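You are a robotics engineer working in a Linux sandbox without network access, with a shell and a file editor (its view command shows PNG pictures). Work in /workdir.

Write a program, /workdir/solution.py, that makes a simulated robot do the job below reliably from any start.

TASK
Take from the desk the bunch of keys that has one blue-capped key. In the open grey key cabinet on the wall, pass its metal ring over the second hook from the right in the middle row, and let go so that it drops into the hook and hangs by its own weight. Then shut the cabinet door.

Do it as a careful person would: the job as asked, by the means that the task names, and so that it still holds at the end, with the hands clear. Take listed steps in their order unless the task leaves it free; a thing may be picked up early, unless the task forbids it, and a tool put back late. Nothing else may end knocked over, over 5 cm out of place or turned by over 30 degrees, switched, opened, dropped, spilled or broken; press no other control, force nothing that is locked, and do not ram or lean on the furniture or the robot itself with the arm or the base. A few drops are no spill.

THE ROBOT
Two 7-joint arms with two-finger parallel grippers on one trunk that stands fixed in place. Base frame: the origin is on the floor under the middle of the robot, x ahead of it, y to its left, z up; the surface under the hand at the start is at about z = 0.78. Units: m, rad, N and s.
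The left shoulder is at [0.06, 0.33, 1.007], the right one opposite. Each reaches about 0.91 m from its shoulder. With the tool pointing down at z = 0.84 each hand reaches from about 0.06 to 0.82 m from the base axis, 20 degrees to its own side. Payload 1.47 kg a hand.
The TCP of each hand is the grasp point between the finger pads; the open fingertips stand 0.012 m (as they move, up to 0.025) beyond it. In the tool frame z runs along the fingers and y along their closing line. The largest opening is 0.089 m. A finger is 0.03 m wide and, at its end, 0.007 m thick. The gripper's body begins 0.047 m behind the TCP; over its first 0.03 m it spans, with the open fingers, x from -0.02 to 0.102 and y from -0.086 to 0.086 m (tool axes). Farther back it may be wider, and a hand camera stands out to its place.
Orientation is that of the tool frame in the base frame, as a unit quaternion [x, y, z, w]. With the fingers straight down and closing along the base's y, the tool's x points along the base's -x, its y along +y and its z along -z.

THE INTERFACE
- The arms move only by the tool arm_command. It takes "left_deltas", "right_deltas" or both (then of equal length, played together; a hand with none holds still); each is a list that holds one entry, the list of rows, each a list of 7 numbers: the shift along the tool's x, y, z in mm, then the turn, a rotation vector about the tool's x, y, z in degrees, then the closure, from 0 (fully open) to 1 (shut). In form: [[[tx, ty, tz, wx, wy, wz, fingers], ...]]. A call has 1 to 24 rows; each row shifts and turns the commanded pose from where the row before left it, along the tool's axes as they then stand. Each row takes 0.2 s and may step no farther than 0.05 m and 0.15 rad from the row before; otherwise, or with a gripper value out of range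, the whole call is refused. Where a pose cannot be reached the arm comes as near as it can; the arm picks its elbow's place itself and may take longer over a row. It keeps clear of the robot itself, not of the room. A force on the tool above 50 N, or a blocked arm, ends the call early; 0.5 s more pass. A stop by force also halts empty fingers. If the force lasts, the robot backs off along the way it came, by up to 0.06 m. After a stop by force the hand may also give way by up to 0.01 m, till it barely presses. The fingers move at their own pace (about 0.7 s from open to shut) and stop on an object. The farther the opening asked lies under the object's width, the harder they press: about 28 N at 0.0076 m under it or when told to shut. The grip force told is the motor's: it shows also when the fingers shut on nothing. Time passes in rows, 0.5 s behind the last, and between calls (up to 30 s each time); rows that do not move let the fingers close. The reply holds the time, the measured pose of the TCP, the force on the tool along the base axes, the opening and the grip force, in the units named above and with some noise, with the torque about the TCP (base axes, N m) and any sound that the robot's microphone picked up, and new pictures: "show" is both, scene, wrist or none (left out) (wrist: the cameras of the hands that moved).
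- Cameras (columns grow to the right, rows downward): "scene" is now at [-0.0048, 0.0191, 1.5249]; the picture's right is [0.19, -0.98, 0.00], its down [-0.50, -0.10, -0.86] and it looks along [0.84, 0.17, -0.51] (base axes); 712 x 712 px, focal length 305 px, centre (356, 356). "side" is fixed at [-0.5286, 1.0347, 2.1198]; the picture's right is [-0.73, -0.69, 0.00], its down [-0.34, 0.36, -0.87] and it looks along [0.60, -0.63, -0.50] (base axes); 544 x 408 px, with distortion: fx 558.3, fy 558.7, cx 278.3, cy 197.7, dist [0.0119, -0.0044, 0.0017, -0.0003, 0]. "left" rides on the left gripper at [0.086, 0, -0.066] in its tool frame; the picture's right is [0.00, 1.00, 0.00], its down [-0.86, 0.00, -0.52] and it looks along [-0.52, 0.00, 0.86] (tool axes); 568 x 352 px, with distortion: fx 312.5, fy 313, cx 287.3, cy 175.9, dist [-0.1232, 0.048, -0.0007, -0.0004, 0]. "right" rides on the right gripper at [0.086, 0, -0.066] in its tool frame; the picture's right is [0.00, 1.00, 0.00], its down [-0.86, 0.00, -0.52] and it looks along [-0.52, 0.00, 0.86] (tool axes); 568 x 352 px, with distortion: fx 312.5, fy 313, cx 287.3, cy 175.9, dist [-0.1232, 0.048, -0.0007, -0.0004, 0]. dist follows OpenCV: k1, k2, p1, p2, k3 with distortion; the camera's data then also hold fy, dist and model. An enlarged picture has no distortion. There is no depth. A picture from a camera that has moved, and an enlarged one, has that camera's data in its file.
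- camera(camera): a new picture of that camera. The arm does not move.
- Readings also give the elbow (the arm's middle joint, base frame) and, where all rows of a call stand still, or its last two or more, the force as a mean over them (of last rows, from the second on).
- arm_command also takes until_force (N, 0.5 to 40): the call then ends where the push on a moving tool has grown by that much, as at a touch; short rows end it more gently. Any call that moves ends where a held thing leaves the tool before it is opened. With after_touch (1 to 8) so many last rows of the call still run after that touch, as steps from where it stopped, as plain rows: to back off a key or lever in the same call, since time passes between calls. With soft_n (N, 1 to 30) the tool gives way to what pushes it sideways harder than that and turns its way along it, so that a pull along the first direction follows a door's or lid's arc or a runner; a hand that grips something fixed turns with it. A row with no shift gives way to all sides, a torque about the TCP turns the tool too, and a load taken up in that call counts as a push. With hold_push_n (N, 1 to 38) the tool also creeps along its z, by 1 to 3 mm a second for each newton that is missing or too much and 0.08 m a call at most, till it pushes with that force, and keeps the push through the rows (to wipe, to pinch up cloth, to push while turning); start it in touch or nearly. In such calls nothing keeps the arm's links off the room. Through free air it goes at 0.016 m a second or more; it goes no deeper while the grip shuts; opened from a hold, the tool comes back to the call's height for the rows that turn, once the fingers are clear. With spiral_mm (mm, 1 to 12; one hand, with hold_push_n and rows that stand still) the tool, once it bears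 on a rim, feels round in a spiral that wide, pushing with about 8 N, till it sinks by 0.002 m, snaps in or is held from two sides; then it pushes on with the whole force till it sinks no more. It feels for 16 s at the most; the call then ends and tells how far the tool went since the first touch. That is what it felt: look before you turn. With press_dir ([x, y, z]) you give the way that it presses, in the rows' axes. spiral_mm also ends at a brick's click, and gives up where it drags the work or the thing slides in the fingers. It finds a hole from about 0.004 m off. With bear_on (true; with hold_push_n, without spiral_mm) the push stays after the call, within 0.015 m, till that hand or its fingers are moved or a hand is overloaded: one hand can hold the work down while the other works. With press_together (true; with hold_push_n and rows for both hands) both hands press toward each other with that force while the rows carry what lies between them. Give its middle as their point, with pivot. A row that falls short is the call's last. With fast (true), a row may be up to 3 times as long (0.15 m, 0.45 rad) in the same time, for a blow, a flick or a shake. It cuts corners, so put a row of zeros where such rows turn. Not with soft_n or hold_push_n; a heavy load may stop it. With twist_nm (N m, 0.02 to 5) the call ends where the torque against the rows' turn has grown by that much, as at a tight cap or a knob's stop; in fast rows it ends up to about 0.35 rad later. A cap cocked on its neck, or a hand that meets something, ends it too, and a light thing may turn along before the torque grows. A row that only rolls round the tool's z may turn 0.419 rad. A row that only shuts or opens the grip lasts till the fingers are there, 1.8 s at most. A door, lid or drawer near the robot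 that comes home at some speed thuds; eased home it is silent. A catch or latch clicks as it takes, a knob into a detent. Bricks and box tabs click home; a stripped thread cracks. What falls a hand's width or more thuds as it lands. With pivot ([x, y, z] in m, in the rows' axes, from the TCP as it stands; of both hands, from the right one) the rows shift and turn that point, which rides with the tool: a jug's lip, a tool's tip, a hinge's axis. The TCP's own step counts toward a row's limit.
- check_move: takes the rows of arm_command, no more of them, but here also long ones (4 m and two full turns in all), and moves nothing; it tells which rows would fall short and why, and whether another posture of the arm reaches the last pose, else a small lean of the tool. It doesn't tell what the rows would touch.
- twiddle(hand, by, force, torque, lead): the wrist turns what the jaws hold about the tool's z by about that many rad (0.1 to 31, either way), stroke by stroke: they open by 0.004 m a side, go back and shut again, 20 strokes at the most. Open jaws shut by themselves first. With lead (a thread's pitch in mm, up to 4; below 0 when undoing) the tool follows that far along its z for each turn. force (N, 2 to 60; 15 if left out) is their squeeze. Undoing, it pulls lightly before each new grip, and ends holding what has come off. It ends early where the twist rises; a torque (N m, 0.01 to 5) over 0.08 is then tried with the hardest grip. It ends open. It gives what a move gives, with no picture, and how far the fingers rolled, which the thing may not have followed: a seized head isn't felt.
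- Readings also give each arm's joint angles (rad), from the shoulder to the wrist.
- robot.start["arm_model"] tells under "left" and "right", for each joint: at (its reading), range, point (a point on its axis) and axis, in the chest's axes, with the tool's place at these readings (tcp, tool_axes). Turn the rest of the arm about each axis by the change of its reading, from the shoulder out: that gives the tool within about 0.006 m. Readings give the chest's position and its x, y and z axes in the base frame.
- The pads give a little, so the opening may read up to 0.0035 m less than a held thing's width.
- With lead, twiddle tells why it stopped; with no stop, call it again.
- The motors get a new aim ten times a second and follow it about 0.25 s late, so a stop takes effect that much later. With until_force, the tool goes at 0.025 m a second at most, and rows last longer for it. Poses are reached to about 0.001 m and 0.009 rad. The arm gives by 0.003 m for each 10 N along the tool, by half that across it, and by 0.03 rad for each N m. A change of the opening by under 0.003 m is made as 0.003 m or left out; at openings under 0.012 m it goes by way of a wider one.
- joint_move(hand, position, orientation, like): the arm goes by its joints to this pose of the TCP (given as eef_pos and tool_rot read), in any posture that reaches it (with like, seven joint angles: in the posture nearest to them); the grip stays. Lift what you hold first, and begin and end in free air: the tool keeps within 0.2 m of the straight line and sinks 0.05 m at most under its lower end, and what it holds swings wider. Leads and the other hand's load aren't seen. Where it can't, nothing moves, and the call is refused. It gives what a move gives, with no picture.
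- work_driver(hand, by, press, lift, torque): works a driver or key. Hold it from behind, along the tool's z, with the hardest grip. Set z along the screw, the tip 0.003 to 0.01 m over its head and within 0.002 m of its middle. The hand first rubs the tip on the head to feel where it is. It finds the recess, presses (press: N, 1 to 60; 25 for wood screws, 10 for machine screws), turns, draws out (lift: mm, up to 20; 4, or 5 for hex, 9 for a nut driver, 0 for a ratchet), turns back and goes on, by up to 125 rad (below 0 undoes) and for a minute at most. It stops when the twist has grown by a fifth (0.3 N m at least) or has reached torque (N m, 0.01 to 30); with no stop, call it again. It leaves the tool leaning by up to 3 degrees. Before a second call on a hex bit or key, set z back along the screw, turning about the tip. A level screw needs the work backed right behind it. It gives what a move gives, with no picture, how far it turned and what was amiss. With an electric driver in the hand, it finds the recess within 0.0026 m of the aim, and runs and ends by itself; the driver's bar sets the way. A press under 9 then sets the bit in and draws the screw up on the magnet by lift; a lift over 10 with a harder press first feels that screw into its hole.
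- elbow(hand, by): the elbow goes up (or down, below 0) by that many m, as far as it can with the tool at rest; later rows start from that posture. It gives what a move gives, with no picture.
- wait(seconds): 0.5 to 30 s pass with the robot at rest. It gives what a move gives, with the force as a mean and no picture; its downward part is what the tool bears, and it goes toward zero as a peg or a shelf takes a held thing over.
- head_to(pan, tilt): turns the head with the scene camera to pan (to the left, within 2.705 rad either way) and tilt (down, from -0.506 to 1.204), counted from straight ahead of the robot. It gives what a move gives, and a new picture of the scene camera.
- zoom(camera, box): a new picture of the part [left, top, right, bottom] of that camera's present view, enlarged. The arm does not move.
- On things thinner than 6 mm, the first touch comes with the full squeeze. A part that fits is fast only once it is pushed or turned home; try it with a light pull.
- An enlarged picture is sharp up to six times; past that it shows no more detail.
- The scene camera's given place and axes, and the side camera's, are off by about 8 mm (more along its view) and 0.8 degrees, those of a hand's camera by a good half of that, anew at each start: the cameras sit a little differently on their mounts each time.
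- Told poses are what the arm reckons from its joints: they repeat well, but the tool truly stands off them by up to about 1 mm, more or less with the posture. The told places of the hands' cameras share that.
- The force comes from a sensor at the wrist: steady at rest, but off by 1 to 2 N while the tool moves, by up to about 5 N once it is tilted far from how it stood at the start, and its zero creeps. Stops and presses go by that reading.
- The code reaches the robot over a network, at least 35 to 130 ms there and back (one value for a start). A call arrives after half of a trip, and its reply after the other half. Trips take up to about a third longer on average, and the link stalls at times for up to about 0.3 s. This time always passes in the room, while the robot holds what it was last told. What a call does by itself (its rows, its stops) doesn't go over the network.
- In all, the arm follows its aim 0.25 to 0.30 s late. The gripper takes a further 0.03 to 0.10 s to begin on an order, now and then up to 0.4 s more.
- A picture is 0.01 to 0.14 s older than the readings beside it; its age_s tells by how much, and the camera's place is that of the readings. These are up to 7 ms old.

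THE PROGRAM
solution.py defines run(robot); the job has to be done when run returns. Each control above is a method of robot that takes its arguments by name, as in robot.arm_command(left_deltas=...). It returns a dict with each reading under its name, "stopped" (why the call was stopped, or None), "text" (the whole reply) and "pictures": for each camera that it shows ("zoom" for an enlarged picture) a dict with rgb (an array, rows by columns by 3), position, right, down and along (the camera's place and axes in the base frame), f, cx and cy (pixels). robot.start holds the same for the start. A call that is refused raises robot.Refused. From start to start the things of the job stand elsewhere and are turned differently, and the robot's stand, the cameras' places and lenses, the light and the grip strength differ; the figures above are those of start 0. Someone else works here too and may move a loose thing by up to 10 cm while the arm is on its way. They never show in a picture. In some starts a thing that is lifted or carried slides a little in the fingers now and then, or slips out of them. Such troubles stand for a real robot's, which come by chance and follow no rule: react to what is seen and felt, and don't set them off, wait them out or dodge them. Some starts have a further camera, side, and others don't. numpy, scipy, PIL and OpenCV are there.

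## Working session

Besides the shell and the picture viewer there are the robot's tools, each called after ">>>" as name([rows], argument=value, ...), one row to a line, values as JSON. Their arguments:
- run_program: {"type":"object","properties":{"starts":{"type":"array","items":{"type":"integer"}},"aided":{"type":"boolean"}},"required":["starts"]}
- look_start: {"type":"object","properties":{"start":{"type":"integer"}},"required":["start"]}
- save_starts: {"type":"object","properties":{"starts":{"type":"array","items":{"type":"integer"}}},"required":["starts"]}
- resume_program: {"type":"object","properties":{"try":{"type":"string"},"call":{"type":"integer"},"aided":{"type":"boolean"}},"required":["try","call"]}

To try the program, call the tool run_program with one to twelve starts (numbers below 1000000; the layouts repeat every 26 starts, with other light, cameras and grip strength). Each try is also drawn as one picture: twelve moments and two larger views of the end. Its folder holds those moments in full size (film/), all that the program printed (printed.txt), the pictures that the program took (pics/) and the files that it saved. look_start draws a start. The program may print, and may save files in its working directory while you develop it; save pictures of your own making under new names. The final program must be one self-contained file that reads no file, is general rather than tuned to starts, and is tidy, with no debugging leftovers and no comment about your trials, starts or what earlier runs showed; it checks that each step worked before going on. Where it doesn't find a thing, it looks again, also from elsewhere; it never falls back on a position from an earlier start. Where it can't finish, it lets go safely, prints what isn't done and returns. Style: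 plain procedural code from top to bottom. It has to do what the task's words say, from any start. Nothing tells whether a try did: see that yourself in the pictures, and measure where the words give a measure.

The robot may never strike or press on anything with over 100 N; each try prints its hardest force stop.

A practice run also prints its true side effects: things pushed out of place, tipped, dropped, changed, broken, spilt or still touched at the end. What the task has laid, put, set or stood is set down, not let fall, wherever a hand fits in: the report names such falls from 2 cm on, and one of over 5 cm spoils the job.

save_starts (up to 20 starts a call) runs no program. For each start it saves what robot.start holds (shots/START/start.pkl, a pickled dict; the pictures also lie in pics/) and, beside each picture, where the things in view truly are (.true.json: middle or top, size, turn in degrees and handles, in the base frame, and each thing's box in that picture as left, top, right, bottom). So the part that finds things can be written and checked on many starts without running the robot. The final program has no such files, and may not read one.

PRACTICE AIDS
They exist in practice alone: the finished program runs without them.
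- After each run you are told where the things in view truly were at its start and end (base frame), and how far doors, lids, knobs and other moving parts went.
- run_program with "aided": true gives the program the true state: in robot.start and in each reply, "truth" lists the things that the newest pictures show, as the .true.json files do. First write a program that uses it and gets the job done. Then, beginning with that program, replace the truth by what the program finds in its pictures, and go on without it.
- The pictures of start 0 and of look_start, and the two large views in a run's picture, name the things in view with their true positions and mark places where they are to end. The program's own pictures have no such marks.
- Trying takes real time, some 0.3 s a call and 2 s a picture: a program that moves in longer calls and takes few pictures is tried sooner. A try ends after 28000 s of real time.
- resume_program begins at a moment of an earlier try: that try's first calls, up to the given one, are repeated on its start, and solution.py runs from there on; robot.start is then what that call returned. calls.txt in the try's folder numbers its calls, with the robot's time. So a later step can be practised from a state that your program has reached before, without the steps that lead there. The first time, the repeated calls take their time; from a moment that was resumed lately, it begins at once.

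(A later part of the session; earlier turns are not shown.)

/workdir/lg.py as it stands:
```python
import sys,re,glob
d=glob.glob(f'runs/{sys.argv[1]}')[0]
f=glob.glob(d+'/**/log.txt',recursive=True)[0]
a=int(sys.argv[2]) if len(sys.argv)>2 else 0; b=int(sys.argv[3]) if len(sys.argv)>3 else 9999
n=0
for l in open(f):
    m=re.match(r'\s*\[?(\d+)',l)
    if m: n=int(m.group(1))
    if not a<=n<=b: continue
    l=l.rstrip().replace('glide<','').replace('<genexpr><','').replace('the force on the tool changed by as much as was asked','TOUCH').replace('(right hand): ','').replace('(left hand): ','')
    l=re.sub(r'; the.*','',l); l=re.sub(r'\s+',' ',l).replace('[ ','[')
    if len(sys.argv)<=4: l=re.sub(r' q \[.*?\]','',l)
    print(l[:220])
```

>>> run_program(starts=[78,79,80,81,82,83,84,85,86,87,88,89])

```text
start 78: the program ran to its end; ended at 128 s after 65 calls; force stops 0; side effects: none; picture: runs/018_start78/film.png
truly, at the start (base frame, m): bunch of keys middle [0.355, -0.195, 0.783], turned -29.0 degrees; middle fourth key hook top [0.866, 0.047, 1.388], turned -90.0 degrees; key cabinet door middle [0.663, 0.28, 1.38], turned to 105.0 degrees (shut 0.0, open 105.0); alarm test key middle [0.455, 0.402, 0.806], slid to -0.0 (shut 0.0, open 0.002)
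truly, at the end (base frame, m): bunch of keys middle [0.865, 0.047, 1.358], turned 51.0 degrees; middle fourth key hook top [0.866, 0.047, 1.388], turned -90.0 degrees; key cabinet door middle [0.818, 0.099, 1.38], turned to -0.0 degrees (shut 0.0, open 105.0); mug middle [0.428, -0.674, 0.896], turned -130.0 degrees; alarm test key middle [0.455, 0.402, 0.806], slid to -0.0 (shut 0.0, open 0.002); carbon monoxide alarm middle [0.475, 0.43, 0.792], turned -90.0 degrees; alarm battery flap middle [0.507, 0.43, 0.805], turned to -0.0 degrees (shut 0.0, open 110.0); new key card middle [0.47, -0.38, 0.781], turned -82.0 degrees; alkaline battery middle [0.499, 0.428, 0.791], turned -90.0 degrees; pen middle [0.46, 0.6, 0.785], turned -20.0 degrees; key card middle [0.44, -0.24, 0.781], turned -104.0 degrees
truly, parts that move: key cabinet door turns from 0 (shut) to 105 (open) degrees: 105 at the start, -0 to 105 on the way, -0 at the end; alarm test key slides from 0 (shut) to 2 (open) mm: -0 at the start, -0 to -0 on the way, -0 at the end; terminal C key slides from 0 (shut) to 2 (open) mm: -0 at the start, -0 to -0 on the way, -0 at the end; terminal 0 key slides from 0 (shut) to 2 (open) mm: -0 at the start, -0 to -0 on the way, -0 at the end; terminal 7 key slides from 0 (shut) to 2 (open) mm: -0 at the start, -0 to -0 on the way, -0 at the end; terminal OK key slides from 0 (shut) to 2 (open) mm: -0 at the start, -0 to -0 on the way, -0 at the end; terminal 8 key slides from 0 (shut) to 2 (open) mm: -0 at the start, -0 to -0 on the way, -0 at the end; terminal 4 key slides from 0 (shut) to 2 (open) mm: -0 at the start, -0 to -0 on the way, -0 at the end
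Done: the keys hang on their hook and the cabinet door is shut.
cal {'left': array([-1.6,  3.4, -2.2])} calls 65 time 127.7

start 79: the program ran to its end; ended at 109 s after 59 calls; force stops 0; side effects: none; picture: runs/018_start79/film.png
truly, at the start (base frame, m): bunch of keys middle [0.289, -0.099, 0.783], turned -39.0 degrees; middle fourth key hook top [0.766, -0.053, 1.388], turned -90.0 degrees; key cabinet door middle [0.563, 0.18, 1.38], turned to 105.0 degrees (shut 0.0, open 105.0); right code wheel middle [0.713, 0.39, 1.308], turned to 0.0 degrees (shut 0.0, open 300.0); middle code wheel middle [0.713, 0.45, 1.308], turned to 0.0 degrees (shut 0.0, open 300.0); key safe door middle [0.723, 0.449, 1.283], turned to 0.0 degrees (shut 0.0, open 110.0); alarm test key middle [0.355, 0.302, 0.806], slid to -0.0 (shut 0.0, open 0.002); alarm battery flap middle [0.407, 0.33, 0.805], turned to -0.0 degrees (shut 0.0, open 110.0); left code wheel middle [0.713, 0.51, 1.308], turned to 0.0 degrees (shut 0.0, open 300.0); carbon monoxide alarm middle [0.375, 0.33, 0.792], turned -90.0 degrees; alkaline battery middle [0.399, 0.328, 0.791], turned -90.0 degrees; key card middle [0.34, -0.34, 0.781], turned -104.0 degrees
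truly, at the end (base frame, m): bunch of keys middle [0.764, -0.053, 1.358], turned 136.0 degrees; middle fourth key hook top [0.766, -0.053, 1.388], turned -90.0 degrees; key cabinet door middle [0.718, -0.001, 1.38], turned to -0.0 degrees (shut 0.0, open 105.0); pen middle [0.36, 0.5, 0.785], turned -20.0 degrees; new key card middle [0.37, -0.48, 0.781], turned -82.0 degrees; alarm test key middle [0.355, 0.302, 0.806], slid to -0.0 (shut 0.0, open 0.002); key card middle [0.34, -0.34, 0.781], turned -104.0 degrees; carbon monoxide alarm middle [0.375, 0.33, 0.792], turned -90.0 degrees; alarm battery flap middle [0.407, 0.33, 0.805], turned to -0.0 degrees (shut 0.0, open 110.0); alkaline battery middle [0.399, 0.328, 0.791], turned -90.0 degrees; mug middle [0.328, -0.774, 0.896], turned -130.0 degrees; erase key middle [0.516, -0.486, 0.804], slid to -0.0 (shut 0.0, open 0.002); guest registration card middle [0.37, 0.66, 0.78], turned -86.0 degrees; write key middle [0.55, -0.486, 0.804], slid to -0.0 (shut 0.0, open 0.002); kettle lid middle [0.551, -0.785, 1.065], turned to -0.0 degrees (shut 0.0, open 82.0); nights dial middle [0.615, -0.47, 0.857], turned to 0.0 degrees (shut 0.0, open 200.0)
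truly, parts that move: key cabinet door turns from 0 (shut) to 105 (open) degrees: 105 at the start, -0 to 105 on the way, -0 at the end; right code wheel turns from 0 (shut) to 300 (open) degrees: 0 at the start, 0 to 0 on the way, 0 at the end; middle code wheel turns from 0 (shut) to 300 (open) degrees: 0 at the start, 0 to 0 on the way, 0 at the end; key safe door turns from 0 (shut) to 110 (open) degrees: 0 at the start, 0 to 0 on the way, 0 at the end; alarm test key slides from 0 (shut) to 2 (open) mm: -0 at the start, -0 to -0 on the way, -0 at the end; alarm battery flap turns from 0 (shut) to 110 (open) degrees: -0 at the start, -0 to -0 on the way, -0 at the end; left code wheel turns from 0 (shut) to 300 (open) degrees: 0 at the start, 0 to 0 on the way, 0 at the end; terminal C key slides from 0 (shut) to 2 (open) mm: -0 at the start, -0 to -0 on the way, -0 at the end
Done: the keys hang on their hook and the cabinet door is shut.
cal {'right': array([-3.3, -0.3, 12.9])} calls 58 time 108.9

start 80: the program ran to its end; ended at 108 s after 59 calls; force stops 0; side effects: none; picture: runs/018_start80/film.png
truly, at the start (base frame, m): bunch of keys middle [0.261, -0.058, 0.783], turned -83.0 degrees; middle fourth key hook top [0.766, -0.053, 1.388], turned -90.0 degrees; key cabinet door middle [0.563, 0.18, 1.38], turned to 105.0 degrees (shut 0.0, open 105.0); right code wheel middle [0.713, 0.39, 1.308], turned to 0.0 degrees (shut 0.0, open 300.0); middle code wheel middle [0.713, 0.45, 1.308], turned to 0.0 degrees (shut 0.0, open 300.0); key safe door middle [0.723, 0.449, 1.283], turned to 0.0 degrees (shut 0.0, open 110.0); alarm test key middle [0.355, 0.302, 0.806], slid to -0.0 (shut 0.0, open 0.002); alarm battery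 flap middle [0.407, 0.33, 0.805], turned to -0.0 degrees (shut 0.0, open 110.0); left code wheel middle [0.713, 0.51, 1.308], turned to 0.0 degrees (shut 0.0, open 300.0); carbon monoxide alarm middle [0.375, 0.33, 0.792], turned -90.0 degrees; alkaline battery middle [0.399, 0.328, 0.791], turned -90.0 degrees; key card middle [0.34, -0.34, 0.781], turned -104.0 degrees
truly, at the end (base frame, m): bunch of keys middle [0.763, -0.053, 1.358], turned 133.0 degrees; middle fourth key hook top [0.766, -0.053, 1.388], turned -90.0 degrees; key cabinet door middle [0.718, -0.001, 1.38], turned to -0.0 degrees (shut 0.0, open 105.0); pen middle [0.36, 0.5, 0.785], turned -20.0 degrees; new key card middle [0.37, -0.48, 0.781], turned -82.0 degrees; alarm test key middle [0.355, 0.302, 0.806], slid to -0.0 (shut 0.0, open 0.002); key card middle [0.34, -0.34, 0.781], turned -104.0 degrees; carbon monoxide alarm middle [0.375, 0.33, 0.792], turned -90.0 degrees; alarm battery flap middle [0.407, 0.33, 0.805], turned to -0.0 degrees (shut 0.0, open 110.0); alkaline battery middle [0.399, 0.328, 0.791], turned -90.0 degrees; mug middle [0.328, -0.774, 0.896], turned -130.0 degrees; erase key middle [0.516, -0.486, 0.804], slid to -0.0 (shut 0.0, open 0.002); guest registration card middle [0.37, 0.66, 0.78], turned -86.0 degrees; write key middle [0.55, -0.486, 0.804], slid to -0.0 (shut 0.0, open 0.002); kettle lid middle [0.551, -0.785, 1.065], turned to -0.0 degrees (shut 0.0, open 82.0); nights dial middle [0.615, -0.47, 0.857], turned to 0.0 degrees (shut 0.0, open 200.0)
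truly, parts that move: key cabinet door turns from 0 (shut) to 105 (open) degrees: 105 at the start, -0 to 105 on the way, -0 at the end; right code wheel turns from 0 (shut) to 300 (open) degrees: 0 at the start, 0 to 0 on the way, 0 at the end; middle code wheel turns from 0 (shut) to 300 (open) degrees: 0 at the start, 0 to 0 on the way, 0 at the end; key safe door turns from 0 (shut) to 110 (open) degrees: 0 at the start, 0 to 0 on the way, 0 at the end; alarm test key slides from 0 (shut) to 2 (open) mm: -0 at the start, -0 to -0 on the way, -0 at the end; alarm battery flap turns from 0 (shut) to 110 (open) degrees: -0 at the start, -0 to -0 on the way, -0 at the end; left code wheel turns from 0 (shut) to 300 (open) degrees: 0 at the start, 0 to 0 on the way, 0 at the end; terminal C key slides from 0 (shut) to 2 (open) mm: -0 at the start, -0 to -0 on the way, -0 at the end
Done: the keys hang on their hook and the cabinet door is shut.
cal {'right': array([-0.6,  3.3,  1.9])} calls 58 time 107.8

start 81: the program ran to its end; ended at 175 s after 107 calls; force stops 0; side effects: none; picture: runs/018_start81/film.png
truly, at the start (base frame, m): bunch of keys middle [0.371, 0.006, 0.783], turned 103.0 degrees; middle fourth key hook top [0.816, -0.003, 1.388], turned -90.0 degrees; key cabinet door middle [0.613, 0.23, 1.38], turned to 105.0 degrees (shut 0.0, open 105.0); alarm test key middle [0.405, 0.352, 0.806], slid to -0.0 (shut 0.0, open 0.002); alarm battery flap middle [0.457, 0.38, 0.805], turned to -0.0 degrees (shut 0.0, open 110.0)
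truly, at the end (base frame, m): bunch of keys middle [0.814, -0.003, 1.358], turned 129.0 degrees; middle fourth key hook top [0.816, -0.003, 1.388], turned -90.0 degrees; key cabinet door middle [0.768, 0.049, 1.38], turned to -0.0 degrees (shut 0.0, open 105.0); mug middle [0.378, -0.724, 0.896], turned -130.0 degrees; alarm test key middle [0.405, 0.352, 0.806], slid to -0.0 (shut 0.0, open 0.002); new key card middle [0.42, -0.43, 0.781], turned -82.0 degrees; carbon monoxide alarm middle [0.425, 0.38, 0.792], turned -90.0 degrees; pen middle [0.41, 0.55, 0.785], turned -20.0 degrees; alarm battery flap middle [0.457, 0.38, 0.805], turned to -0.0 degrees (shut 0.0, open 110.0); alkaline battery middle [0.449, 0.378, 0.791], turned -90.0 degrees; key card middle [0.39, -0.29, 0.781], turned -104.0 degrees; erase key middle [0.566, -0.436, 0.804], slid to -0.0 (shut 0.0, open 0.002); kettle lid middle [0.601, -0.735, 1.065], turned to -0.0 degrees (shut 0.0, open 82.0)
truly, parts that move: key cabinet door turns from 0 (shut) to 105 (open) degrees: 105 at the start, -0 to 105 on the way, -0 at the end; alarm test key slides from 0 (shut) to 2 (open) mm: -0 at the start, -0 to -0 on the way, -0 at the end; alarm battery flap turns from 0 (shut) to 110 (open) degrees: -0 at the start, -0 to -0 on the way, -0 at the end; terminal 0 key slides from 0 (shut) to 2 (open) mm: -0 at the start, -0 to -0 on the way, -0 at the end; terminal C key slides from 0 (shut) to 2 (open) mm: -0 at the start, -0 to -0 on the way, -0 at the end; terminal OK key slides from 0 (shut) to 2 (open) mm: -0 at the start, -0 to -0 on the way, -0 at the end; terminal 8 key slides from 0 (shut) to 2 (open) mm: -0 at the start, -0 to -0 on the way, -0 at the end; terminal 7 key slides from 0 (shut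) to 2 (open) mm: -0 at the start, -0 to -0 on the way, -0 at the end
Done: the keys hang on their hook and the cabinet door is shut.
cal {'right': array([-4. ,  1. ,  3.1])} calls 106 time 174.6

start 82: the program ran to its end; ended at 117 s after 65 calls; force stops 0; side effects: none; picture: runs/018_start82/film.png
truly, at the start (base frame, m): bunch of keys middle [0.254, -0.012, 0.783], turned -122.0 degrees; middle fourth key hook top [0.766, -0.003, 1.388], turned -90.0 degrees; key cabinet door middle [0.563, 0.23, 1.38], turned to 105.0 degrees (shut 0.0, open 105.0); right code wheel middle [0.713, 0.44, 1.308], turned to 0.0 degrees (shut 0.0, open 300.0); alarm test key middle [0.355, 0.352, 0.806], slid to -0.0 (shut 0.0, open 0.002); middle code wheel middle [0.713, 0.5, 1.308], turned to 0.0 degrees (shut 0.0, open 300.0); key safe door middle [0.723, 0.499, 1.283], turned to 0.0 degrees (shut 0.0, open 110.0); alarm battery flap middle [0.407, 0.38, 0.805], turned to -0.0 degrees (shut 0.0, open 110.0); carbon monoxide alarm middle [0.375, 0.38, 0.792], turned -90.0 degrees; alkaline battery middle [0.399, 0.378, 0.791], turned -90.0 degrees
truly, at the end (base frame, m): bunch of keys middle [0.763, -0.003, 1.358], turned 163.0 degrees; middle fourth key hook top [0.766, -0.003, 1.388], turned -90.0 degrees; key cabinet door middle [0.718, 0.049, 1.38], turned to -0.0 degrees (shut 0.0, open 105.0); alarm test key middle [0.355, 0.352, 0.806], slid to -0.0 (shut 0.0, open 0.002); mug middle [0.328, -0.724, 0.896], turned -130.0 degrees; carbon monoxide alarm middle [0.375, 0.38, 0.792], turned -90.0 degrees; new key card middle [0.37, -0.43, 0.781], turned -82.0 degrees; alarm battery flap middle [0.407, 0.38, 0.805], turned to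 -0.0 degrees (shut 0.0, open 110.0); pen middle [0.36, 0.55, 0.785], turned -20.0 degrees; alkaline battery middle [0.399, 0.378, 0.791], turned -90.0 degrees; key card middle [0.34, -0.29, 0.781], turned -104.0 degrees; kettle lid middle [0.551, -0.735, 1.065], turned to -0.0 degrees (shut 0.0, open 82.0); erase key middle [0.516, -0.436, 0.804], slid to -0.0 (shut 0.0, open 0.002); write key middle [0.55, -0.436, 0.804], slid to -0.0 (shut 0.0, open 0.002); guest registration card middle [0.37, 0.71, 0.78], turned -86.0 degrees; nights dial middle [0.615, -0.42, 0.857], turned to 0.0 degrees (shut 0.0, open 200.0)
truly, parts that move: key cabinet door turns from 0 (shut) to 105 (open) degrees: 105 at the start, -0 to 105 on the way, -0 at the end; right code wheel turns from 0 (shut) to 300 (open) degrees: 0 at the start, 0 to 0 on the way, 0 at the end; alarm test key slides from 0 (shut) to 2 (open) mm: -0 at the start, -0 to -0 on the way, -0 at the end; middle code wheel turns from 0 (shut) to 300 (open) degrees: 0 at the start, 0 to 0 on the way, 0 at the end; key safe door turns from 0 (shut) to 110 (open) degrees: 0 at the start, 0 to 0 on the way, 0 at the end; alarm battery flap turns from 0 (shut) to 110 (open) degrees: -0 at the start, -0 to -0 on the way, -0 at the end; terminal 0 key slides from 0 (shut) to 2 (open) mm: -0 at the start, -0 to -0 on the way, -0 at the end; terminal C key slides from 0 (shut) to 2 (open) mm: -0 at the start, -0 to -0 on the way, -0 at the end
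Done: the keys hang on their hook and the cabinet door is shut.
cal {'right': array([-5.5,  0.7,  8.3])} calls 65 time 117.1

start 83: the program ran to its end; ended at 120 s after 65 calls; force stops 0; side effects: none; picture: runs/018_start83/film.png
truly, at the start (base frame, m): bunch of keys middle [0.311, -0.211, 0.783], turned 104.0 degrees; middle fourth key hook top [0.816, 0.047, 1.388], turned -90.0 degrees; key cabinet door middle [0.613, 0.28, 1.38], turned to 105.0 degrees (shut 0.0, open 105.0); alarm test key middle [0.405, 0.402, 0.806], slid to -0.0 (shut 0.0, open 0.002)
truly, at the end (base frame, m): bunch of keys middle [0.816, 0.047, 1.358], turned 60.0 degrees; middle fourth key hook top [0.816, 0.047, 1.388], turned -90.0 degrees; key cabinet door middle [0.768, 0.099, 1.38], turned to -0.0 degrees (shut 0.0, open 105.0); mug middle [0.378, -0.674, 0.896], turned -130.0 degrees; alarm test key middle [0.405, 0.402, 0.806], slid to -0.0 (shut 0.0, open 0.002); carbon monoxide alarm middle [0.425, 0.43, 0.792], turned -90.0 degrees; alarm battery flap middle [0.457, 0.43, 0.805], turned to -0.0 degrees (shut 0.0, open 110.0); alkaline battery middle [0.449, 0.428, 0.791], turned -90.0 degrees; new key card middle [0.42, -0.38, 0.781], turned -82.0 degrees; pen middle [0.41, 0.6, 0.785], turned -20.0 degrees; kettle lid middle [0.601, -0.685, 1.065], turned to -0.0 degrees (shut 0.0, open 82.0); key card middle [0.39, -0.24, 0.781], turned -104.0 degrees; tea bag middle [0.39, -0.77, 0.854], turned -75.0 degrees; kettle switch middle [0.503, -0.737, 0.888], turned to 0.0 degrees (shut 0.0, open 14.0); erase key middle [0.566, -0.386, 0.804], slid to -0.0 (shut 0.0, open 0.002)
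truly, parts that move: key cabinet door turns from 0 (shut) to 105 (open) degrees: 105 at the start, -0 to 105 on the way, -0 at the end; alarm test key slides from 0 (shut) to 2 (open) mm: -0 at the start, -0 to -0 on the way, -0 at the end; kettle lid turns from 0 (shut) to 82 (open) degrees: -0 at the start, -0 to -0 on the way, -0 at the end; kettle switch turns from 0 (shut) to 14 (open) degrees: 0 at the start, 0 to 0 on the way, 0 at the end; erase key slides from 0 (shut) to 2 (open) mm: -0 at the start, -0 to -0 on the way, -0 at the end; terminal C key slides from 0 (shut) to 2 (open) mm: -0 at the start, -0 to -0 on the way, -0 at the end; terminal 0 key slides from 0 (shut) to 2 (open) mm: -0 at the start, -0 to -0 on the way, -0 at the end; terminal 7 key slides from 0 (shut) to 2 (open) mm: -0 at the start, -0 to -0 on the way, -0 at the end
Done: the keys hang on their hook and the cabinet door is shut.
cal {'left': array([ 8.7,  0.3, -7.5])} calls 65 time 119.5

start 84: the program ran to its end; ended at 108 s after 59 calls; force stops 0; side effects: none; picture: runs/018_start84/film.png
truly, at the start (base frame, m): bunch of keys middle [0.369, 0.032, 0.783], turned 19.0 degrees; middle fourth key hook top [0.816, 0.047, 1.388], turned -90.0 degrees; key cabinet door middle [0.613, 0.28, 1.38], turned to 105.0 degrees (shut 0.0, open 105.0); alarm test key middle [0.405, 0.402, 0.806], slid to -0.0 (shut 0.0, open 0.002)
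truly, at the end (base frame, m): bunch of keys middle [0.814, 0.047, 1.358], turned 116.0 degrees; middle fourth key hook top [0.816, 0.047, 1.388], turned -90.0 degrees; key cabinet door middle [0.768, 0.099, 1.38], turned to -0.0 degrees (shut 0.0, open 105.0); mug middle [0.378, -0.674, 0.896], turned -130.0 degrees; alarm test key middle [0.405, 0.402, 0.806], slid to -0.0 (shut 0.0, open 0.002); carbon monoxide alarm middle [0.425, 0.43, 0.792], turned -90.0 degrees; alarm battery flap middle [0.457, 0.43, 0.805], turned to -0.0 degrees (shut 0.0, open 110.0); alkaline battery middle [0.449, 0.428, 0.791], turned -90.0 degrees; pen middle [0.41, 0.6, 0.785], turned -20.0 degrees; kettle lid middle [0.601, -0.685, 1.065], turned to -0.0 degrees (shut 0.0, open 82.0); erase key middle [0.566, -0.386, 0.804], slid to -0.0 (shut 0.0, open 0.002)
truly, parts that move: key cabinet door turns from 0 (shut) to 105 (open) degrees: 105 at the start, -0 to 105 on the way, -0 at the end; alarm test key slides from 0 (shut) to 2 (open) mm: -0 at the start, -0 to -0 on the way, -0 at the end; alarm battery flap turns from 0 (shut) to 110 (open) degrees: -0 at the start, -0 to -0 on the way, -0 at the end; terminal OK key slides from 0 (shut) to 2 (open) mm: -0 at the start, -0 to -0 on the way, -0 at the end; terminal 0 key slides from 0 (shut) to 2 (open) mm: -0 at the start, -0 to -0 on the way, -0 at the end; terminal C key slides from 0 (shut) to 2 (open) mm: -0 at the start, -0 to -0 on the way, -0 at the end; terminal 9 key slides from 0 (shut) to 2 (open) mm: -0 at the start, -0 to -0 on the way, -0 at the end; terminal 8 key slides from 0 (shut) to 2 (open) mm: -0 at the start, -0 to -0 on the way, -0 at the end
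Done: the keys hang on their hook and the cabinet door is shut.
cal {'right': array([ 6.2, -1.7, -1.8])} calls 58 time 108.2

start 85: the program ran to its end; ended at 126 s after 71 calls; force stops 0; side effects: none; picture: runs/018_start85/film.png
truly, at the start (base frame, m): bunch of keys middle [0.298, -0.085, 0.783], turned -179.0 degrees; middle fourth key hook top [0.816, -0.103, 1.388], turned -90.0 degrees; key cabinet door middle [0.613, 0.13, 1.38], turned to 105.0 degrees (shut 0.0, open 105.0); alarm test key middle [0.405, 0.252, 0.806], slid to -0.0 (shut 0.0, open 0.002); right code wheel middle [0.763, 0.34, 1.308], turned to 0.0 degrees (shut 0.0, open 300.0); alarm battery flap middle [0.457, 0.28, 0.805], turned to -0.0 degrees (shut 0.0, open 110.0); middle code wheel middle [0.763, 0.4, 1.308], turned to 0.0 degrees (shut 0.0, open 300.0)
truly, at the end (base frame, m): bunch of keys middle [0.814, -0.103, 1.358], turned 109.0 degrees; middle fourth key hook top [0.816, -0.103, 1.388], turned -90.0 degrees; key cabinet door middle [0.768, -0.051, 1.38], turned to -0.0 degrees (shut 0.0, open 105.0); pen middle [0.41, 0.45, 0.785], turned -20.0 degrees; key card middle [0.39, -0.39, 0.781], turned -104.0 degrees; new key card middle [0.42, -0.53, 0.781], turned -82.0 degrees; alarm test key middle [0.405, 0.252, 0.806], slid to -0.0 (shut 0.0, open 0.002); guest registration card middle [0.42, 0.61, 0.78], turned -86.0 degrees; carbon monoxide alarm middle [0.425, 0.28, 0.792], turned -90.0 degrees; alarm battery flap middle [0.457, 0.28, 0.805], turned to -0.0 degrees (shut 0.0, open 110.0); alkaline battery middle [0.449, 0.278, 0.791], turned -90.0 degrees; mug middle [0.378, -0.824, 0.896], turned -130.0 degrees; erase key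 middle [0.566, -0.536, 0.804], slid to -0.0 (shut 0.0, open 0.002); terminal OK key middle [0.499, -0.229, 0.816], slid to -0.0 (shut 0.0, open 0.002)
truly, parts that move: key cabinet door turns from 0 (shut) to 105 (open) degrees: 105 at the start, -0 to 105 on the way, -0 at the end; alarm test key slides from 0 (shut) to 2 (open) mm: -0 at the start, -0 to -0 on the way, -0 at the end; right code wheel turns from 0 (shut) to 300 (open) degrees: 0 at the start, 0 to 0 on the way, 0 at the end; alarm battery flap turns from 0 (shut) to 110 (open) degrees: -0 at the start, -0 to -0 on the way, -0 at the end; middle code wheel turns from 0 (shut) to 300 (open) degrees: 0 at the start, 0 to 0 on the way, 0 at the end; terminal C key slides from 0 (shut) to 2 (open) mm: -0 at the start, -0 to -0 on the way, -0 at the end; terminal 0 key slides from 0 (shut) to 2 (open) mm: -0 at the start, -0 to -0 on the way, -0 at the end; terminal 7 key slides from 0 (shut) to 2 (open) mm: -0 at the start, -0 to -0 on the way, -0 at the end
Done: the keys hang on their hook and the cabinet door is shut.
cal {'right': array([ 3.6,  4.8, -2.1])} calls 69 time 125.3

start 86: the program ran to its end; ended at 117 s after 67 calls; force stops 0; side effects: none; picture: runs/018_start86/film.png
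truly, at the start (base frame, m): bunch of keys middle [0.343, 0.015, 0.783], turned 148.0 degrees; middle fourth key hook top [0.766, -0.053, 1.388], turned -90.0 degrees; key cabinet door middle [0.563, 0.18, 1.38], turned to 105.0 degrees (shut 0.0, open 105.0); right code wheel middle [0.713, 0.39, 1.308], turned to 0.0 degrees (shut 0.0, open 300.0); middle code wheel middle [0.713, 0.45, 1.308], turned to 0.0 degrees (shut 0.0, open 300.0); key safe door middle [0.723, 0.449, 1.283], turned to 0.0 degrees (shut 0.0, open 110.0); alarm test key middle [0.355, 0.302, 0.806], slid to -0.0 (shut 0.0, open 0.002); alarm battery flap middle [0.407, 0.33, 0.805], turned to -0.0 degrees (shut 0.0, open 110.0); left code wheel middle [0.713, 0.51, 1.308], turned to 0.0 degrees (shut 0.0, open 300.0); carbon monoxide alarm middle [0.375, 0.33, 0.792], turned -90.0 degrees; alkaline battery middle [0.399, 0.328, 0.791], turned -90.0 degrees; key card middle [0.34, -0.34, 0.781], turned -104.0 degrees
truly, at the end (base frame, m): bunch of keys middle [0.764, -0.053, 1.358], turned 115.0 degrees; middle fourth key hook top [0.766, -0.053, 1.388], turned -90.0 degrees; key cabinet door middle [0.718, -0.001, 1.38], turned to -0.0 degrees (shut 0.0, open 105.0); pen middle [0.36, 0.5, 0.785], turned -20.0 degrees; new key card middle [0.37, -0.48, 0.781], turned -82.0 degrees; alarm test key middle [0.355, 0.302, 0.806], slid to -0.0 (shut 0.0, open 0.002); key card middle [0.34, -0.34, 0.781], turned -104.0 degrees; carbon monoxide alarm middle [0.375, 0.33, 0.792], turned -90.0 degrees; alarm battery flap middle [0.407, 0.33, 0.805], turned to -0.0 degrees (shut 0.0, open 110.0); alkaline battery middle [0.399, 0.328, 0.791], turned -90.0 degrees; mug middle [0.328, -0.774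, 0.896], turned -130.0 degrees; erase key middle [0.516, -0.486, 0.804], slid to -0.0 (shut 0.0, open 0.002); guest registration card middle [0.37, 0.66, 0.78], turned -86.0 degrees; write key middle [0.55, -0.486, 0.804], slid to -0.0 (shut 0.0, open 0.002); kettle lid middle [0.551, -0.785, 1.065], turned to -0.0 degrees (shut 0.0, open 82.0); nights dial middle [0.615, -0.47, 0.857], turned to 0.0 degrees (shut 0.0, open 200.0)
truly, parts that move: key cabinet door turns from 0 (shut) to 105 (open) degrees: 105 at the start, -0 to 105 on the way, -0 at the end; right code wheel turns from 0 (shut) to 300 (open) degrees: 0 at the start, 0 to 0 on the way, 0 at the end; middle code wheel turns from 0 (shut) to 300 (open) degrees: 0 at the start, 0 to 0 on the way, 0 at the end; key safe door turns from 0 (shut) to 110 (open) degrees: 0 at the start, 0 to 0 on the way, 0 at the end; alarm test key slides from 0 (shut) to 2 (open) mm: -0 at the start, -0 to -0 on the way, -0 at the end; alarm battery flap turns from 0 (shut) to 110 (open) degrees: -0 at the start, -0 to -0 on the way, -0 at the end; left code wheel turns from 0 (shut) to 300 (open) degrees: 0 at the start, 0 to 0 on the way, 0 at the end; terminal C key slides from 0 (shut) to 2 (open) mm: -0 at the start, -0 to -0 on the way, -0 at the end
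Done: the keys hang on their hook and the cabinet door is shut.
cal {'right': array([-4.2, -1.2,  7.6])} calls 66 time 117.1

start 87: the program ran to its end; ended at 125 s after 71 calls; force stops 0; side effects: none; picture: runs/018_start87/film.png
truly, at the start (base frame, m): bunch of keys middle [0.373, -0.129, 0.783], turned 107.0 degrees; middle fourth key hook top [0.766, -0.053, 1.388], turned -90.0 degrees; key cabinet door middle [0.563, 0.18, 1.38], turned to 105.0 degrees (shut 0.0, open 105.0); right code wheel middle [0.713, 0.39, 1.308], turned to 0.0 degrees (shut 0.0, open 300.0); middle code wheel middle [0.713, 0.45, 1.308], turned to 0.0 degrees (shut 0.0, open 300.0); key safe door middle [0.723, 0.449, 1.283], turned to 0.0 degrees (shut 0.0, open 110.0); alarm test key middle [0.355, 0.302, 0.806], slid to -0.0 (shut 0.0, open 0.002); alarm battery flap middle [0.407, 0.33, 0.805], turned to -0.0 degrees (shut 0.0, open 110.0); left code wheel middle [0.713, 0.51, 1.308], turned to 0.0 degrees (shut 0.0, open 300.0); carbon monoxide alarm middle [0.375, 0.33, 0.792], turned -90.0 degrees; alkaline battery middle [0.399, 0.328, 0.791], turned -90.0 degrees; key card middle [0.34, -0.34, 0.781], turned -104.0 degrees
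truly, at the end (base frame, m): bunch of keys middle [0.765, -0.053, 1.358], turned 121.0 degrees; middle fourth key hook top [0.766, -0.053, 1.388], turned -90.0 degrees; key cabinet door middle [0.718, -0.001, 1.38], turned to -0.0 degrees (shut 0.0, open 105.0); pen middle [0.36, 0.5, 0.785], turned -20.0 degrees; new key card middle [0.37, -0.48, 0.781], turned -82.0 degrees; alarm test key middle [0.355, 0.302, 0.806], slid to -0.0 (shut 0.0, open 0.002); key card middle [0.34, -0.34, 0.781], turned -104.0 degrees; carbon monoxide alarm middle [0.375, 0.33, 0.792], turned -90.0 degrees; alarm battery flap middle [0.407, 0.33, 0.805], turned to -0.0 degrees (shut 0.0, open 110.0); alkaline battery middle [0.399, 0.328, 0.791], turned -90.0 degrees; mug middle [0.328, -0.774, 0.896], turned -130.0 degrees; erase key middle [0.516, -0.486, 0.804], slid to -0.0 (shut 0.0, open 0.002); guest registration card middle [0.37, 0.66, 0.78], turned -86.0 degrees; write key middle [0.55, -0.486, 0.804], slid to -0.0 (shut 0.0, open 0.002); kettle lid middle [0.551, -0.785, 1.065], turned to -0.0 degrees (shut 0.0, open 82.0); nights dial middle [0.615, -0.47, 0.857], turned to 0.0 degrees (shut 0.0, open 200.0)
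truly, parts that move: key cabinet door turns from 0 (shut) to 105 (open) degrees: 105 at the start, -0 to 105 on the way, -0 at the end; right code wheel turns from 0 (shut) to 300 (open) degrees: 0 at the start, 0 to 0 on the way, 0 at the end; middle code wheel turns from 0 (shut) to 300 (open) degrees: 0 at the start, 0 to 0 on the way, 0 at the end; key safe door turns from 0 (shut) to 110 (open) degrees: 0 at the start, 0 to 0 on the way, 0 at the end; alarm test key slides from 0 (shut) to 2 (open) mm: -0 at the start, -0 to -0 on the way, -0 at the end; alarm battery flap turns from 0 (shut) to 110 (open) degrees: -0 at the start, -0 to -0 on the way, -0 at the end; left code wheel turns from 0 (shut) to 300 (open) degrees: 0 at the start, 0 to 0 on the way, 0 at the end; terminal C key slides from 0 (shut) to 2 (open) mm: -0 at the start, -0 to -0 on the way, -0 at the end
Done: the keys hang on their hook and the cabinet door is shut.
cal {'right': array([-2.9, -2.3, -1.8])} calls 70 time 124.4

start 88: the program ran to its end; ended at 104 s after 57 calls; force stops 0; side effects: none; picture: runs/018_start88/film.png
truly, at the start (base frame, m): bunch of keys middle [0.369, -0.194, 0.783], turned 160.0 degrees; middle fourth key hook top [0.766, -0.153, 1.388], turned -90.0 degrees; key cabinet door middle [0.563, 0.08, 1.38], turned to 105.0 degrees (shut 0.0, open 105.0); middle code wheel middle [0.713, 0.35, 1.308], turned to 0.0 degrees (shut 0.0, open 300.0); right code wheel middle [0.713, 0.29, 1.308], turned to 0.0 degrees (shut 0.0, open 300.0); key safe door middle [0.723, 0.349, 1.283], turned to 0.0 degrees (shut 0.0, open 110.0); left code wheel middle [0.713, 0.41, 1.308], turned to 0.0 degrees (shut 0.0, open 300.0); terminal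 OK key middle [0.449, -0.279, 0.816], slid to -0.0 (shut 0.0, open 0.002); terminal 0 key middle [0.449, -0.25, 0.816], slid to -0.0 (shut 0.0, open 0.002); terminal 9 key middle [0.474, -0.279, 0.816], slid to -0.0 (shut 0.0, open 0.002); alarm battery flap middle [0.407, 0.23, 0.805], turned to -0.0 degrees (shut 0.0, open 110.0); alarm test key middle [0.355, 0.202, 0.806], slid to -0.0 (shut 0.0, open 0.002); terminal C key middle [0.449, -0.221, 0.816], slid to -0.0 (shut 0.0, open 0.002); terminal 8 key middle [0.474, -0.25, 0.816], slid to -0.0 (shut 0.0, open 0.002)
truly, at the end (base frame, m): bunch of keys middle [0.768, -0.153, 1.357], turned 177.0 degrees; middle fourth key hook top [0.766, -0.153, 1.388], turned -90.0 degrees; key cabinet door middle [0.718, -0.101, 1.38], turned to -0.0 degrees (shut 0.0, open 105.0); key card middle [0.34, -0.44, 0.781], turned -104.0 degrees; pen middle [0.36, 0.4, 0.785], turned -20.0 degrees; guest registration card middle [0.37, 0.56, 0.78], turned -86.0 degrees; new key card middle [0.37, -0.58, 0.781], turned -82.0 degrees; terminal OK key middle [0.449, -0.279, 0.816], slid to -0.0 (shut 0.0, open 0.002); terminal 9 key middle [0.474, -0.279, 0.816], slid to -0.0 (shut 0.0, open 0.002); terminal 0 key middle [0.449, -0.25, 0.816], slid to -0.0 (shut 0.0, open 0.002); carbon monoxide alarm middle [0.375, 0.23, 0.792], turned -90.0 degrees; alarm battery flap middle [0.407, 0.23, 0.805], turned to -0.0 degrees (shut 0.0, open 110.0); alarm test key middle [0.355, 0.202, 0.806], slid to -0.0 (shut 0.0, open 0.002); erase key middle [0.516, -0.586, 0.804], slid to -0.0 (shut 0.0, open 0.002); terminal 6 key middle [0.499, -0.279, 0.816], slid to -0.0 (shut 0.0, open 0.002); terminal 8 key middle [0.474, -0.25, 0.816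], slid to -0.0 (shut 0.0, open 0.002)
truly, parts that move: key cabinet door turns from 0 (shut) to 105 (open) degrees: 105 at the start, -0 to 105 on the way, -0 at the end; middle code wheel turns from 0 (shut) to 300 (open) degrees: 0 at the start, 0 to 0 on the way, 0 at the end; right code wheel turns from 0 (shut) to 300 (open) degrees: 0 at the start, 0 to 0 on the way, 0 at the end; key safe door turns from 0 (shut) to 110 (open) degrees: 0 at the start, 0 to 0 on the way, 0 at the end; left code wheel turns from 0 (shut) to 300 (open) degrees: 0 at the start, 0 to 0 on the way, 0 at the end; terminal OK key slides from 0 (shut) to 2 (open) mm: -0 at the start, -0 to -0 on the way, -0 at the end; terminal 0 key slides from 0 (shut) to 2 (open) mm: -0 at the start, -0 to -0 on the way, -0 at the end; terminal 9 key slides from 0 (shut) to 2 (open) mm: -0 at the start, -0 to -0 on the way, -0 at the end
Done: the keys hang on their hook and the cabinet door is shut.
cal {'right': array([-7.9,  1.4,  8.7])} calls 57 time 104.0

start 89: the program ran to its end; ended at 155 s after 85 calls; force stops 0; side effects: none; picture: runs/018_start89/film.png
truly, at the start (base frame, m): bunch of keys middle [0.387, -0.125, 0.783], turned 72.0 degrees; middle fourth key hook top [0.766, -0.153, 1.388], turned -90.0 degrees; key cabinet door middle [0.563, 0.08, 1.38], turned to 105.0 degrees (shut 0.0, open 105.0); middle code wheel middle [0.713, 0.35, 1.308], turned to 0.0 degrees (shut 0.0, open 300.0); right code wheel middle [0.713, 0.29, 1.308], turned to 0.0 degrees (shut 0.0, open 300.0); key safe door middle [0.723, 0.349, 1.283], turned to 0.0 degrees (shut 0.0, open 110.0); left code wheel middle [0.713, 0.41, 1.308], turned to 0.0 degrees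 (shut 0.0, open 300.0); terminal OK key middle [0.449, -0.279, 0.816], slid to -0.0 (shut 0.0, open 0.002); terminal 0 key middle [0.449, -0.25, 0.816], slid to -0.0 (shut 0.0, open 0.002); terminal 9 key middle [0.474, -0.279, 0.816], slid to -0.0 (shut 0.0, open 0.002); alarm battery flap middle [0.407, 0.23, 0.805], turned to -0.0 degrees (shut 0.0, open 110.0); alarm test key middle [0.355, 0.202, 0.806], slid to -0.0 (shut 0.0, open 0.002); terminal C key middle [0.449, -0.221, 0.816], slid to -0.0 (shut 0.0, open 0.002); terminal 8 key middle [0.474, -0.25, 0.816], slid to -0.0 (shut 0.0, open 0.002)
truly, at the end (base frame, m): bunch of keys middle [0.765, -0.153, 1.358], turned 169.0 degrees; middle fourth key hook top [0.766, -0.153, 1.388], turned -90.0 degrees; key cabinet door middle [0.718, -0.101, 1.38], turned to -0.0 degrees (shut 0.0, open 105.0); key card middle [0.34, -0.44, 0.781], turned -104.0 degrees; pen middle [0.36, 0.4, 0.785], turned -20.0 degrees; guest registration card middle [0.37, 0.56, 0.78], turned -86.0 degrees; new key card middle [0.37, -0.58, 0.781], turned -82.0 degrees; terminal OK key middle [0.449, -0.279, 0.816], slid to -0.0 (shut 0.0, open 0.002); terminal 9 key middle [0.474, -0.279, 0.816], slid to -0.0 (shut 0.0, open 0.002); terminal 0 key middle [0.449, -0.25, 0.816], slid to -0.0 (shut 0.0, open 0.002); carbon monoxide alarm middle [0.375, 0.23, 0.792], turned -90.0 degrees; alarm battery flap middle [0.407, 0.23, 0.805], turned to -0.0 degrees (shut 0.0, open 110.0); alarm test key middle [0.355, 0.202, 0.806], slid to -0.0 (shut 0.0, open 0.002); terminal 8 key middle [0.474, -0.25, 0.816], slid to -0.0 (shut 0.0, open 0.002); terminal 6 key middle [0.499, -0.279, 0.816], slid to -0.0 (shut 0.0, open 0.002); erase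 key middle [0.516, -0.586, 0.804], slid to -0.0 (shut 0.0, open 0.002)
truly, parts that move: key cabinet door turns from 0 (shut) to 105 (open) degrees: 105 at the start, -0 to 105 on the way, -0 at the end; middle code wheel turns from 0 (shut) to 300 (open) degrees: 0 at the start, 0 to 0 on the way, 0 at the end; right code wheel turns from 0 (shut) to 300 (open) degrees: 0 at the start, 0 to 0 on the way, 0 at the end; key safe door turns from 0 (shut) to 110 (open) degrees: 0 at the start, 0 to 0 on the way, 0 at the end; left code wheel turns from 0 (shut) to 300 (open) degrees: 0 at the start, 0 to 0 on the way, 0 at the end; terminal OK key slides from 0 (shut) to 2 (open) mm: -0 at the start, -0 to -0 on the way, -0 at the end; terminal 0 key slides from 0 (shut) to 2 (open) mm: -0 at the start, -0 to -0 on the way, -0 at the end; terminal 9 key slides from 0 (shut) to 2 (open) mm: -0 at the start, -0 to -0 on the way, -0 at the end
Done: the keys hang on their hook and the cabinet door is shut.
cal {'right': array([-3.7, -0.3, -1.2])} calls 83 time 154.4
```

```bash
cd /workdir && python3 summ.py 018; python3 lg.py 018_start81 8 60 | cut -c1-170
```

```text
018_start78 D105.6 xK[7] xK[9] xK[11] xK[13] REL@39 D105.6 D27.6 click D-1.1 | Done: the
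018_start79 D104.7 r REL@32 D104.8 D29.2 click D1.5 | Done: the
018_start80 D104.9 r REL@32 D104.9 D28.2 click D-0.1 | Done: the
018_start81 D105.0 thud@20 DROP@31:pick_up:z0.91 DROP@43:pick_up:z0.91 thud@56 r REL@80 D105.0 D29.0 click D-1.0 | Done: the
018_start82 D104.9 xK[13] REL@39 D105.4 D28.1 click D-1.1 | Done: the
018_start83 D106.0 xK[7] xK[9] xK[11] xK[13] REL@39 D105.5 D27.6 click D0.6 | Done: the
018_start84 D105.7 r REL@32 D105.8 D28.5 click D1.5 | Done: the
018_start85 D105.2 xK[13] xK[16] r REL@42 D105.3 r D27.8 click D1.6 | Done: the
018_start86 D105.0 xK[13] r REL@40 D105.2 D29.0 click D-0.1 | Done: the
018_start87 D104.8 DROP@19:pick_up:z0.90 r REL@44 D104.8 D28.0 click D0.0 | Done: the
018_start88 D104.7 REL@31 D104.8 D27.3 click D1.7 | Done: the
018_start89 D104.6 xK[13] r DROP@28:carry:z0.91 r REL@57 D104.6 D27.3 click D-0.3 | Done: the
 8 12.3 travel<pick_up r [0.3193, -0.0995, 1.0489] F [0.0, -0.1, -0.1] w 0.0148 g 0.2
 9 18.3 by_joints<swing<pick_up r [0.3523, 0.0056, 0.9142] F [0.1, -0.3, -0.3] w 0.0148 g 0.0
 [10] FINGERS 1.32/0.75 0.5s [350.3 9.2 911.1] rot [-143.2 108.9 0. ]
 [10] KEYS 0.58/0.4 0.5s [376.5 -13.5 777.7] rot [0.4 -3.1 103.6]
 11 20.1 pick_up r [0.3647, 0.037, 0.8943] F [0.2, 0.0, 0.2] w 0.0148 g 0.0
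 12 23.4 pick_up r [0.3634, 0.0367, 0.8257] F [0.1, -0.3, -0.4] w 0.0148 g 0.1
 [13] KEYS 0.59/0.4 0.2s [376.8 -14.4 780.1] rot [0.6 -0.8 104.6] inhand [1.4 0. 19.8] [-0.2 -0.8 1. ]
 14 24.5 pinch<pick_up r [0.3643, 0.0355, 0.8184] F [-0.1, -0.3, -0.3] w 0.0148 g 0.2
 15 27.2 pinch<pick_up r [0.3639, 0.0356, 0.8056] F [0.2, -0.4, 0.1] w 0.0148 g 0.1 in row 11 TOUCH
 [16] KEYS 0.62/0.4 1.6s [377. -14.5 780.3] rot [1. 0.1 104.8] inhand [0.3 -0. -0.3] [0.6 -0.6 0.1]
 17 28.7 nudge<pinch<pick_up r [0.364, 0.0356, 0.8056] F [0.2, -0.3, -0.3] w 0.0148 g 0.0
 18 29.9 set_fingers<pinch<pick_up r [0.364, 0.0356, 0.8056] F [0.3, -0.2, -0.3] w 0.0085 g 28.0
 19 31.3 pinch<pick_up r [0.3635, 0.0354, 0.9059] F [-0.3, -0.9, -0.3] w 0.0081 g 1.4
 20 32.6 pick_up r [0.3644, 0.0376, 0.9141] F [0.2, -0.2, -0.3] w 0.0148 g 0.0 heard: thud
 21 34.0 by_joints<swing<pick_up r [0.3704, 0.0127, 0.9145] F [-0.3, 0.1, -0.4] w 0.0148 g 0.0
 [22] KEYS 0.55/0.4 0.5s [359.9 -19.4 780.3] rot [-1.2 -2. 101.7]
 23 35.4 pick_up r [0.3493, 0.0311, 0.8959] F [0.3, -0.3, 0.2] w 0.0148 g 0.0
 24 38.7 pick_up r [0.3487, 0.0317, 0.8269] F [0.0, -0.3, -0.4] w 0.0148 g 0.0
 [25] KEYS 0.61/0.4 0.2s [360.2 -19.2 779.9] rot [1.1 -0.9 103.4] inhand [1.1 0.7 20.9] [0.1 -1. 1.5]
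 26 39.9 pinch<pick_up r [0.3482, 0.0313, 0.8182] F [-0.2, 0.0, -0.3] w 0.0148 g 0.0
 27 42.7 pinch<pick_up r [0.3485, 0.0316, 0.8054] F [0.2, -0.2, 0.2] w 0.0148 g 0.0 in row 11 TOUCH
 [28] KEYS 0.62/0.4 1.0s [360.7 -19.4 780.6] rot [1.3 0.2 103.8] inhand [0.9 -0.1 -0.9] [0.9 -0.8 0.7]
 29 44.1 nudge<pinch<pick_up r [0.3485, 0.0316, 0.8054] F [0.1, -0.1, -0.1] w 0.0148 g 0.1
 30 45.3 set_fingers<pinch<pick_up r [0.3485, 0.0316, 0.8054] F [0.3, -0.3, -0.2] w 0.0089 g 28.3
 31 47.0 pinch<pick_up r [0.349, 0.0311, 0.9061] F [0.1, -0.1, -0.2] w 0.0 g 21.9 in row 4 the held thing left the tool
 32 48.3 pick_up r [0.3486, 0.0311, 0.9155] F [0.2, -0.1, -0.2] w 0.0148 g 0.0
 33 49.6 by_joints<swing<pick_up r [0.3542, 0.0066, 0.9153] F [0.4, -0.7, -0.4] w 0.0148 g 0.0
 [34] KEYS 0.57/0.4 0.8s [348.3 -17.4 779.1] rot [-0.1 -1.6 103.7]
 35 51.2 pick_up r [0.3355, 0.0336, 0.8954] F [0.2, -0.2, -0.1] w 0.0148 g 0.0
 36 54.6 pick_up r [0.3365, 0.033, 0.8264] F [0.2, 0.1, -0.2] w 0.0148 g 0.1
 [37] KEYS 0.59/0.4 0.9s [349.3 -17.5 780.4] rot [0.6 -0.5 105.9] inhand [0.6 1.5 20.4] [-0.2 -0.8 2.2]
 38 55.8 pinch<pick_up r [0.3351, 0.0326, 0.8183] F [0.0, -0.2, -0.3] w 0.0148 g 0.1
 39 58.5 pinch<pick_up r [0.3355, 0.0323, 0.8056] F [0.1, 0.0, -0.1] w 0.0148 g 0.1 in row 11 TOUCH
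 [40] KEYS 0.62/0.4 0.8s [349.5 -17.5 780.7] rot [1.1 0.3 106.1] inhand [0.2 0. -0.6] [0.8 -0.3 0.2]
 41 59.9 nudge<pinch<pick_up r [0.3355, 0.0323, 0.8056] F [0.3, -0.2, -0.3] w 0.0148 g 0.1
 42 61.1 set_fingers<pinch<pick_up r [0.3355, 0.0323, 0.8056] F [0.5, 0.1, -0.4] w 0.0089 g 28.2
 43 62.8 pinch<pick_up r [0.3352, 0.0327, 0.9059] F [0.1, -0.2, -0.3] w 0.0 g 23.5 in row 4 the held thing left the tool
 44 64.1 pick_up r [0.3359, 0.0335, 0.9144] F [0.1, -0.2, -0.3] w 0.0148 g 0.1
 45 65.2 by_joints<swing<pick_up r [0.342, 0.0085, 0.9146] F [-0.1, -0.2, -0.5] w 0.0148 g 0.1
 [46] KEYS 0.55/0.4 0.7s [339.4 -16.4 778.2] rot [0.5 -2.2 104.2]
 47 66.7 pick_up r [0.3265, 0.0341, 0.8943] F [0.1, 0.0, -0.3] w 0.0148 g 0.0
 48 70.0 pick_up r [0.3273, 0.0335, 0.8268] F [0.0, -0.1, -0.1] w 0.0148 g 0.1
 [49] KEYS 0.59/0.4 0.3s [340.7 -16.5 780.2] rot [0.9 -0.7 106.6] inhand [0.3 1.5 20.8] [0.2 -1.2 2.5]
 50 71.2 pinch<pick_up r [0.326, 0.0336, 0.8183] F [0.2, -0.2, -0.1] w 0.0148 g 0.1
 51 74.0 pinch<pick_up r [0.3261, 0.033, 0.8056] F [0.2, -0.2, -0.1] w 0.0148 g 0.1 in row 11 TOUCH
 [52] KEYS 0.63/0.4 0.9s [340.6 -17.1 780.7] rot [1.1 0.4 106.8] inhand [0.6 0.2 -0.5] [0.9 -0.4 -0.1]
 53 75.4 nudge<pinch<pick_up r [0.326, 0.033, 0.8056] F [0.2, 0.0, -0.3] w 0.0148 g 0.1
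 54 76.6 set_fingers<pinch<pick_up r [0.3261, 0.0331, 0.8056] F [0.2, -0.3, -0.3] w 0.0089 g 27.7
 55 78.0 pinch<pick_up r [0.3249, 0.0328, 0.9056] F [0.2, -0.3, -0.2] w 0.0089 g 0.1
 56 79.3 pick_up r [0.3269, 0.0336, 0.9146] F [0.4, -0.2, -0.5] w 0.0148 g 0.1 heard: thud
 57 80.4 by_joints<swing<pick_up r [0.3332, 0.0094, 0.9147] F [0.1, -0.4, -0.1] w 0.0148 g 0.0
 [58] KEYS 0.57/0.4 0.6s [335.8 -8.1 779.1] rot [-0.2 -1.4 103.9]
 59 81.9 pick_up r [0.3228, 0.0427, 0.895] F [0.2, -0.2, -0.2] w 0.0148 g 0.0
 60 85.3 pick_up r [0.3228, 0.0422, 0.8256] F [0.2, -0.1, -0.2] w 0.0148 g 0.0
```

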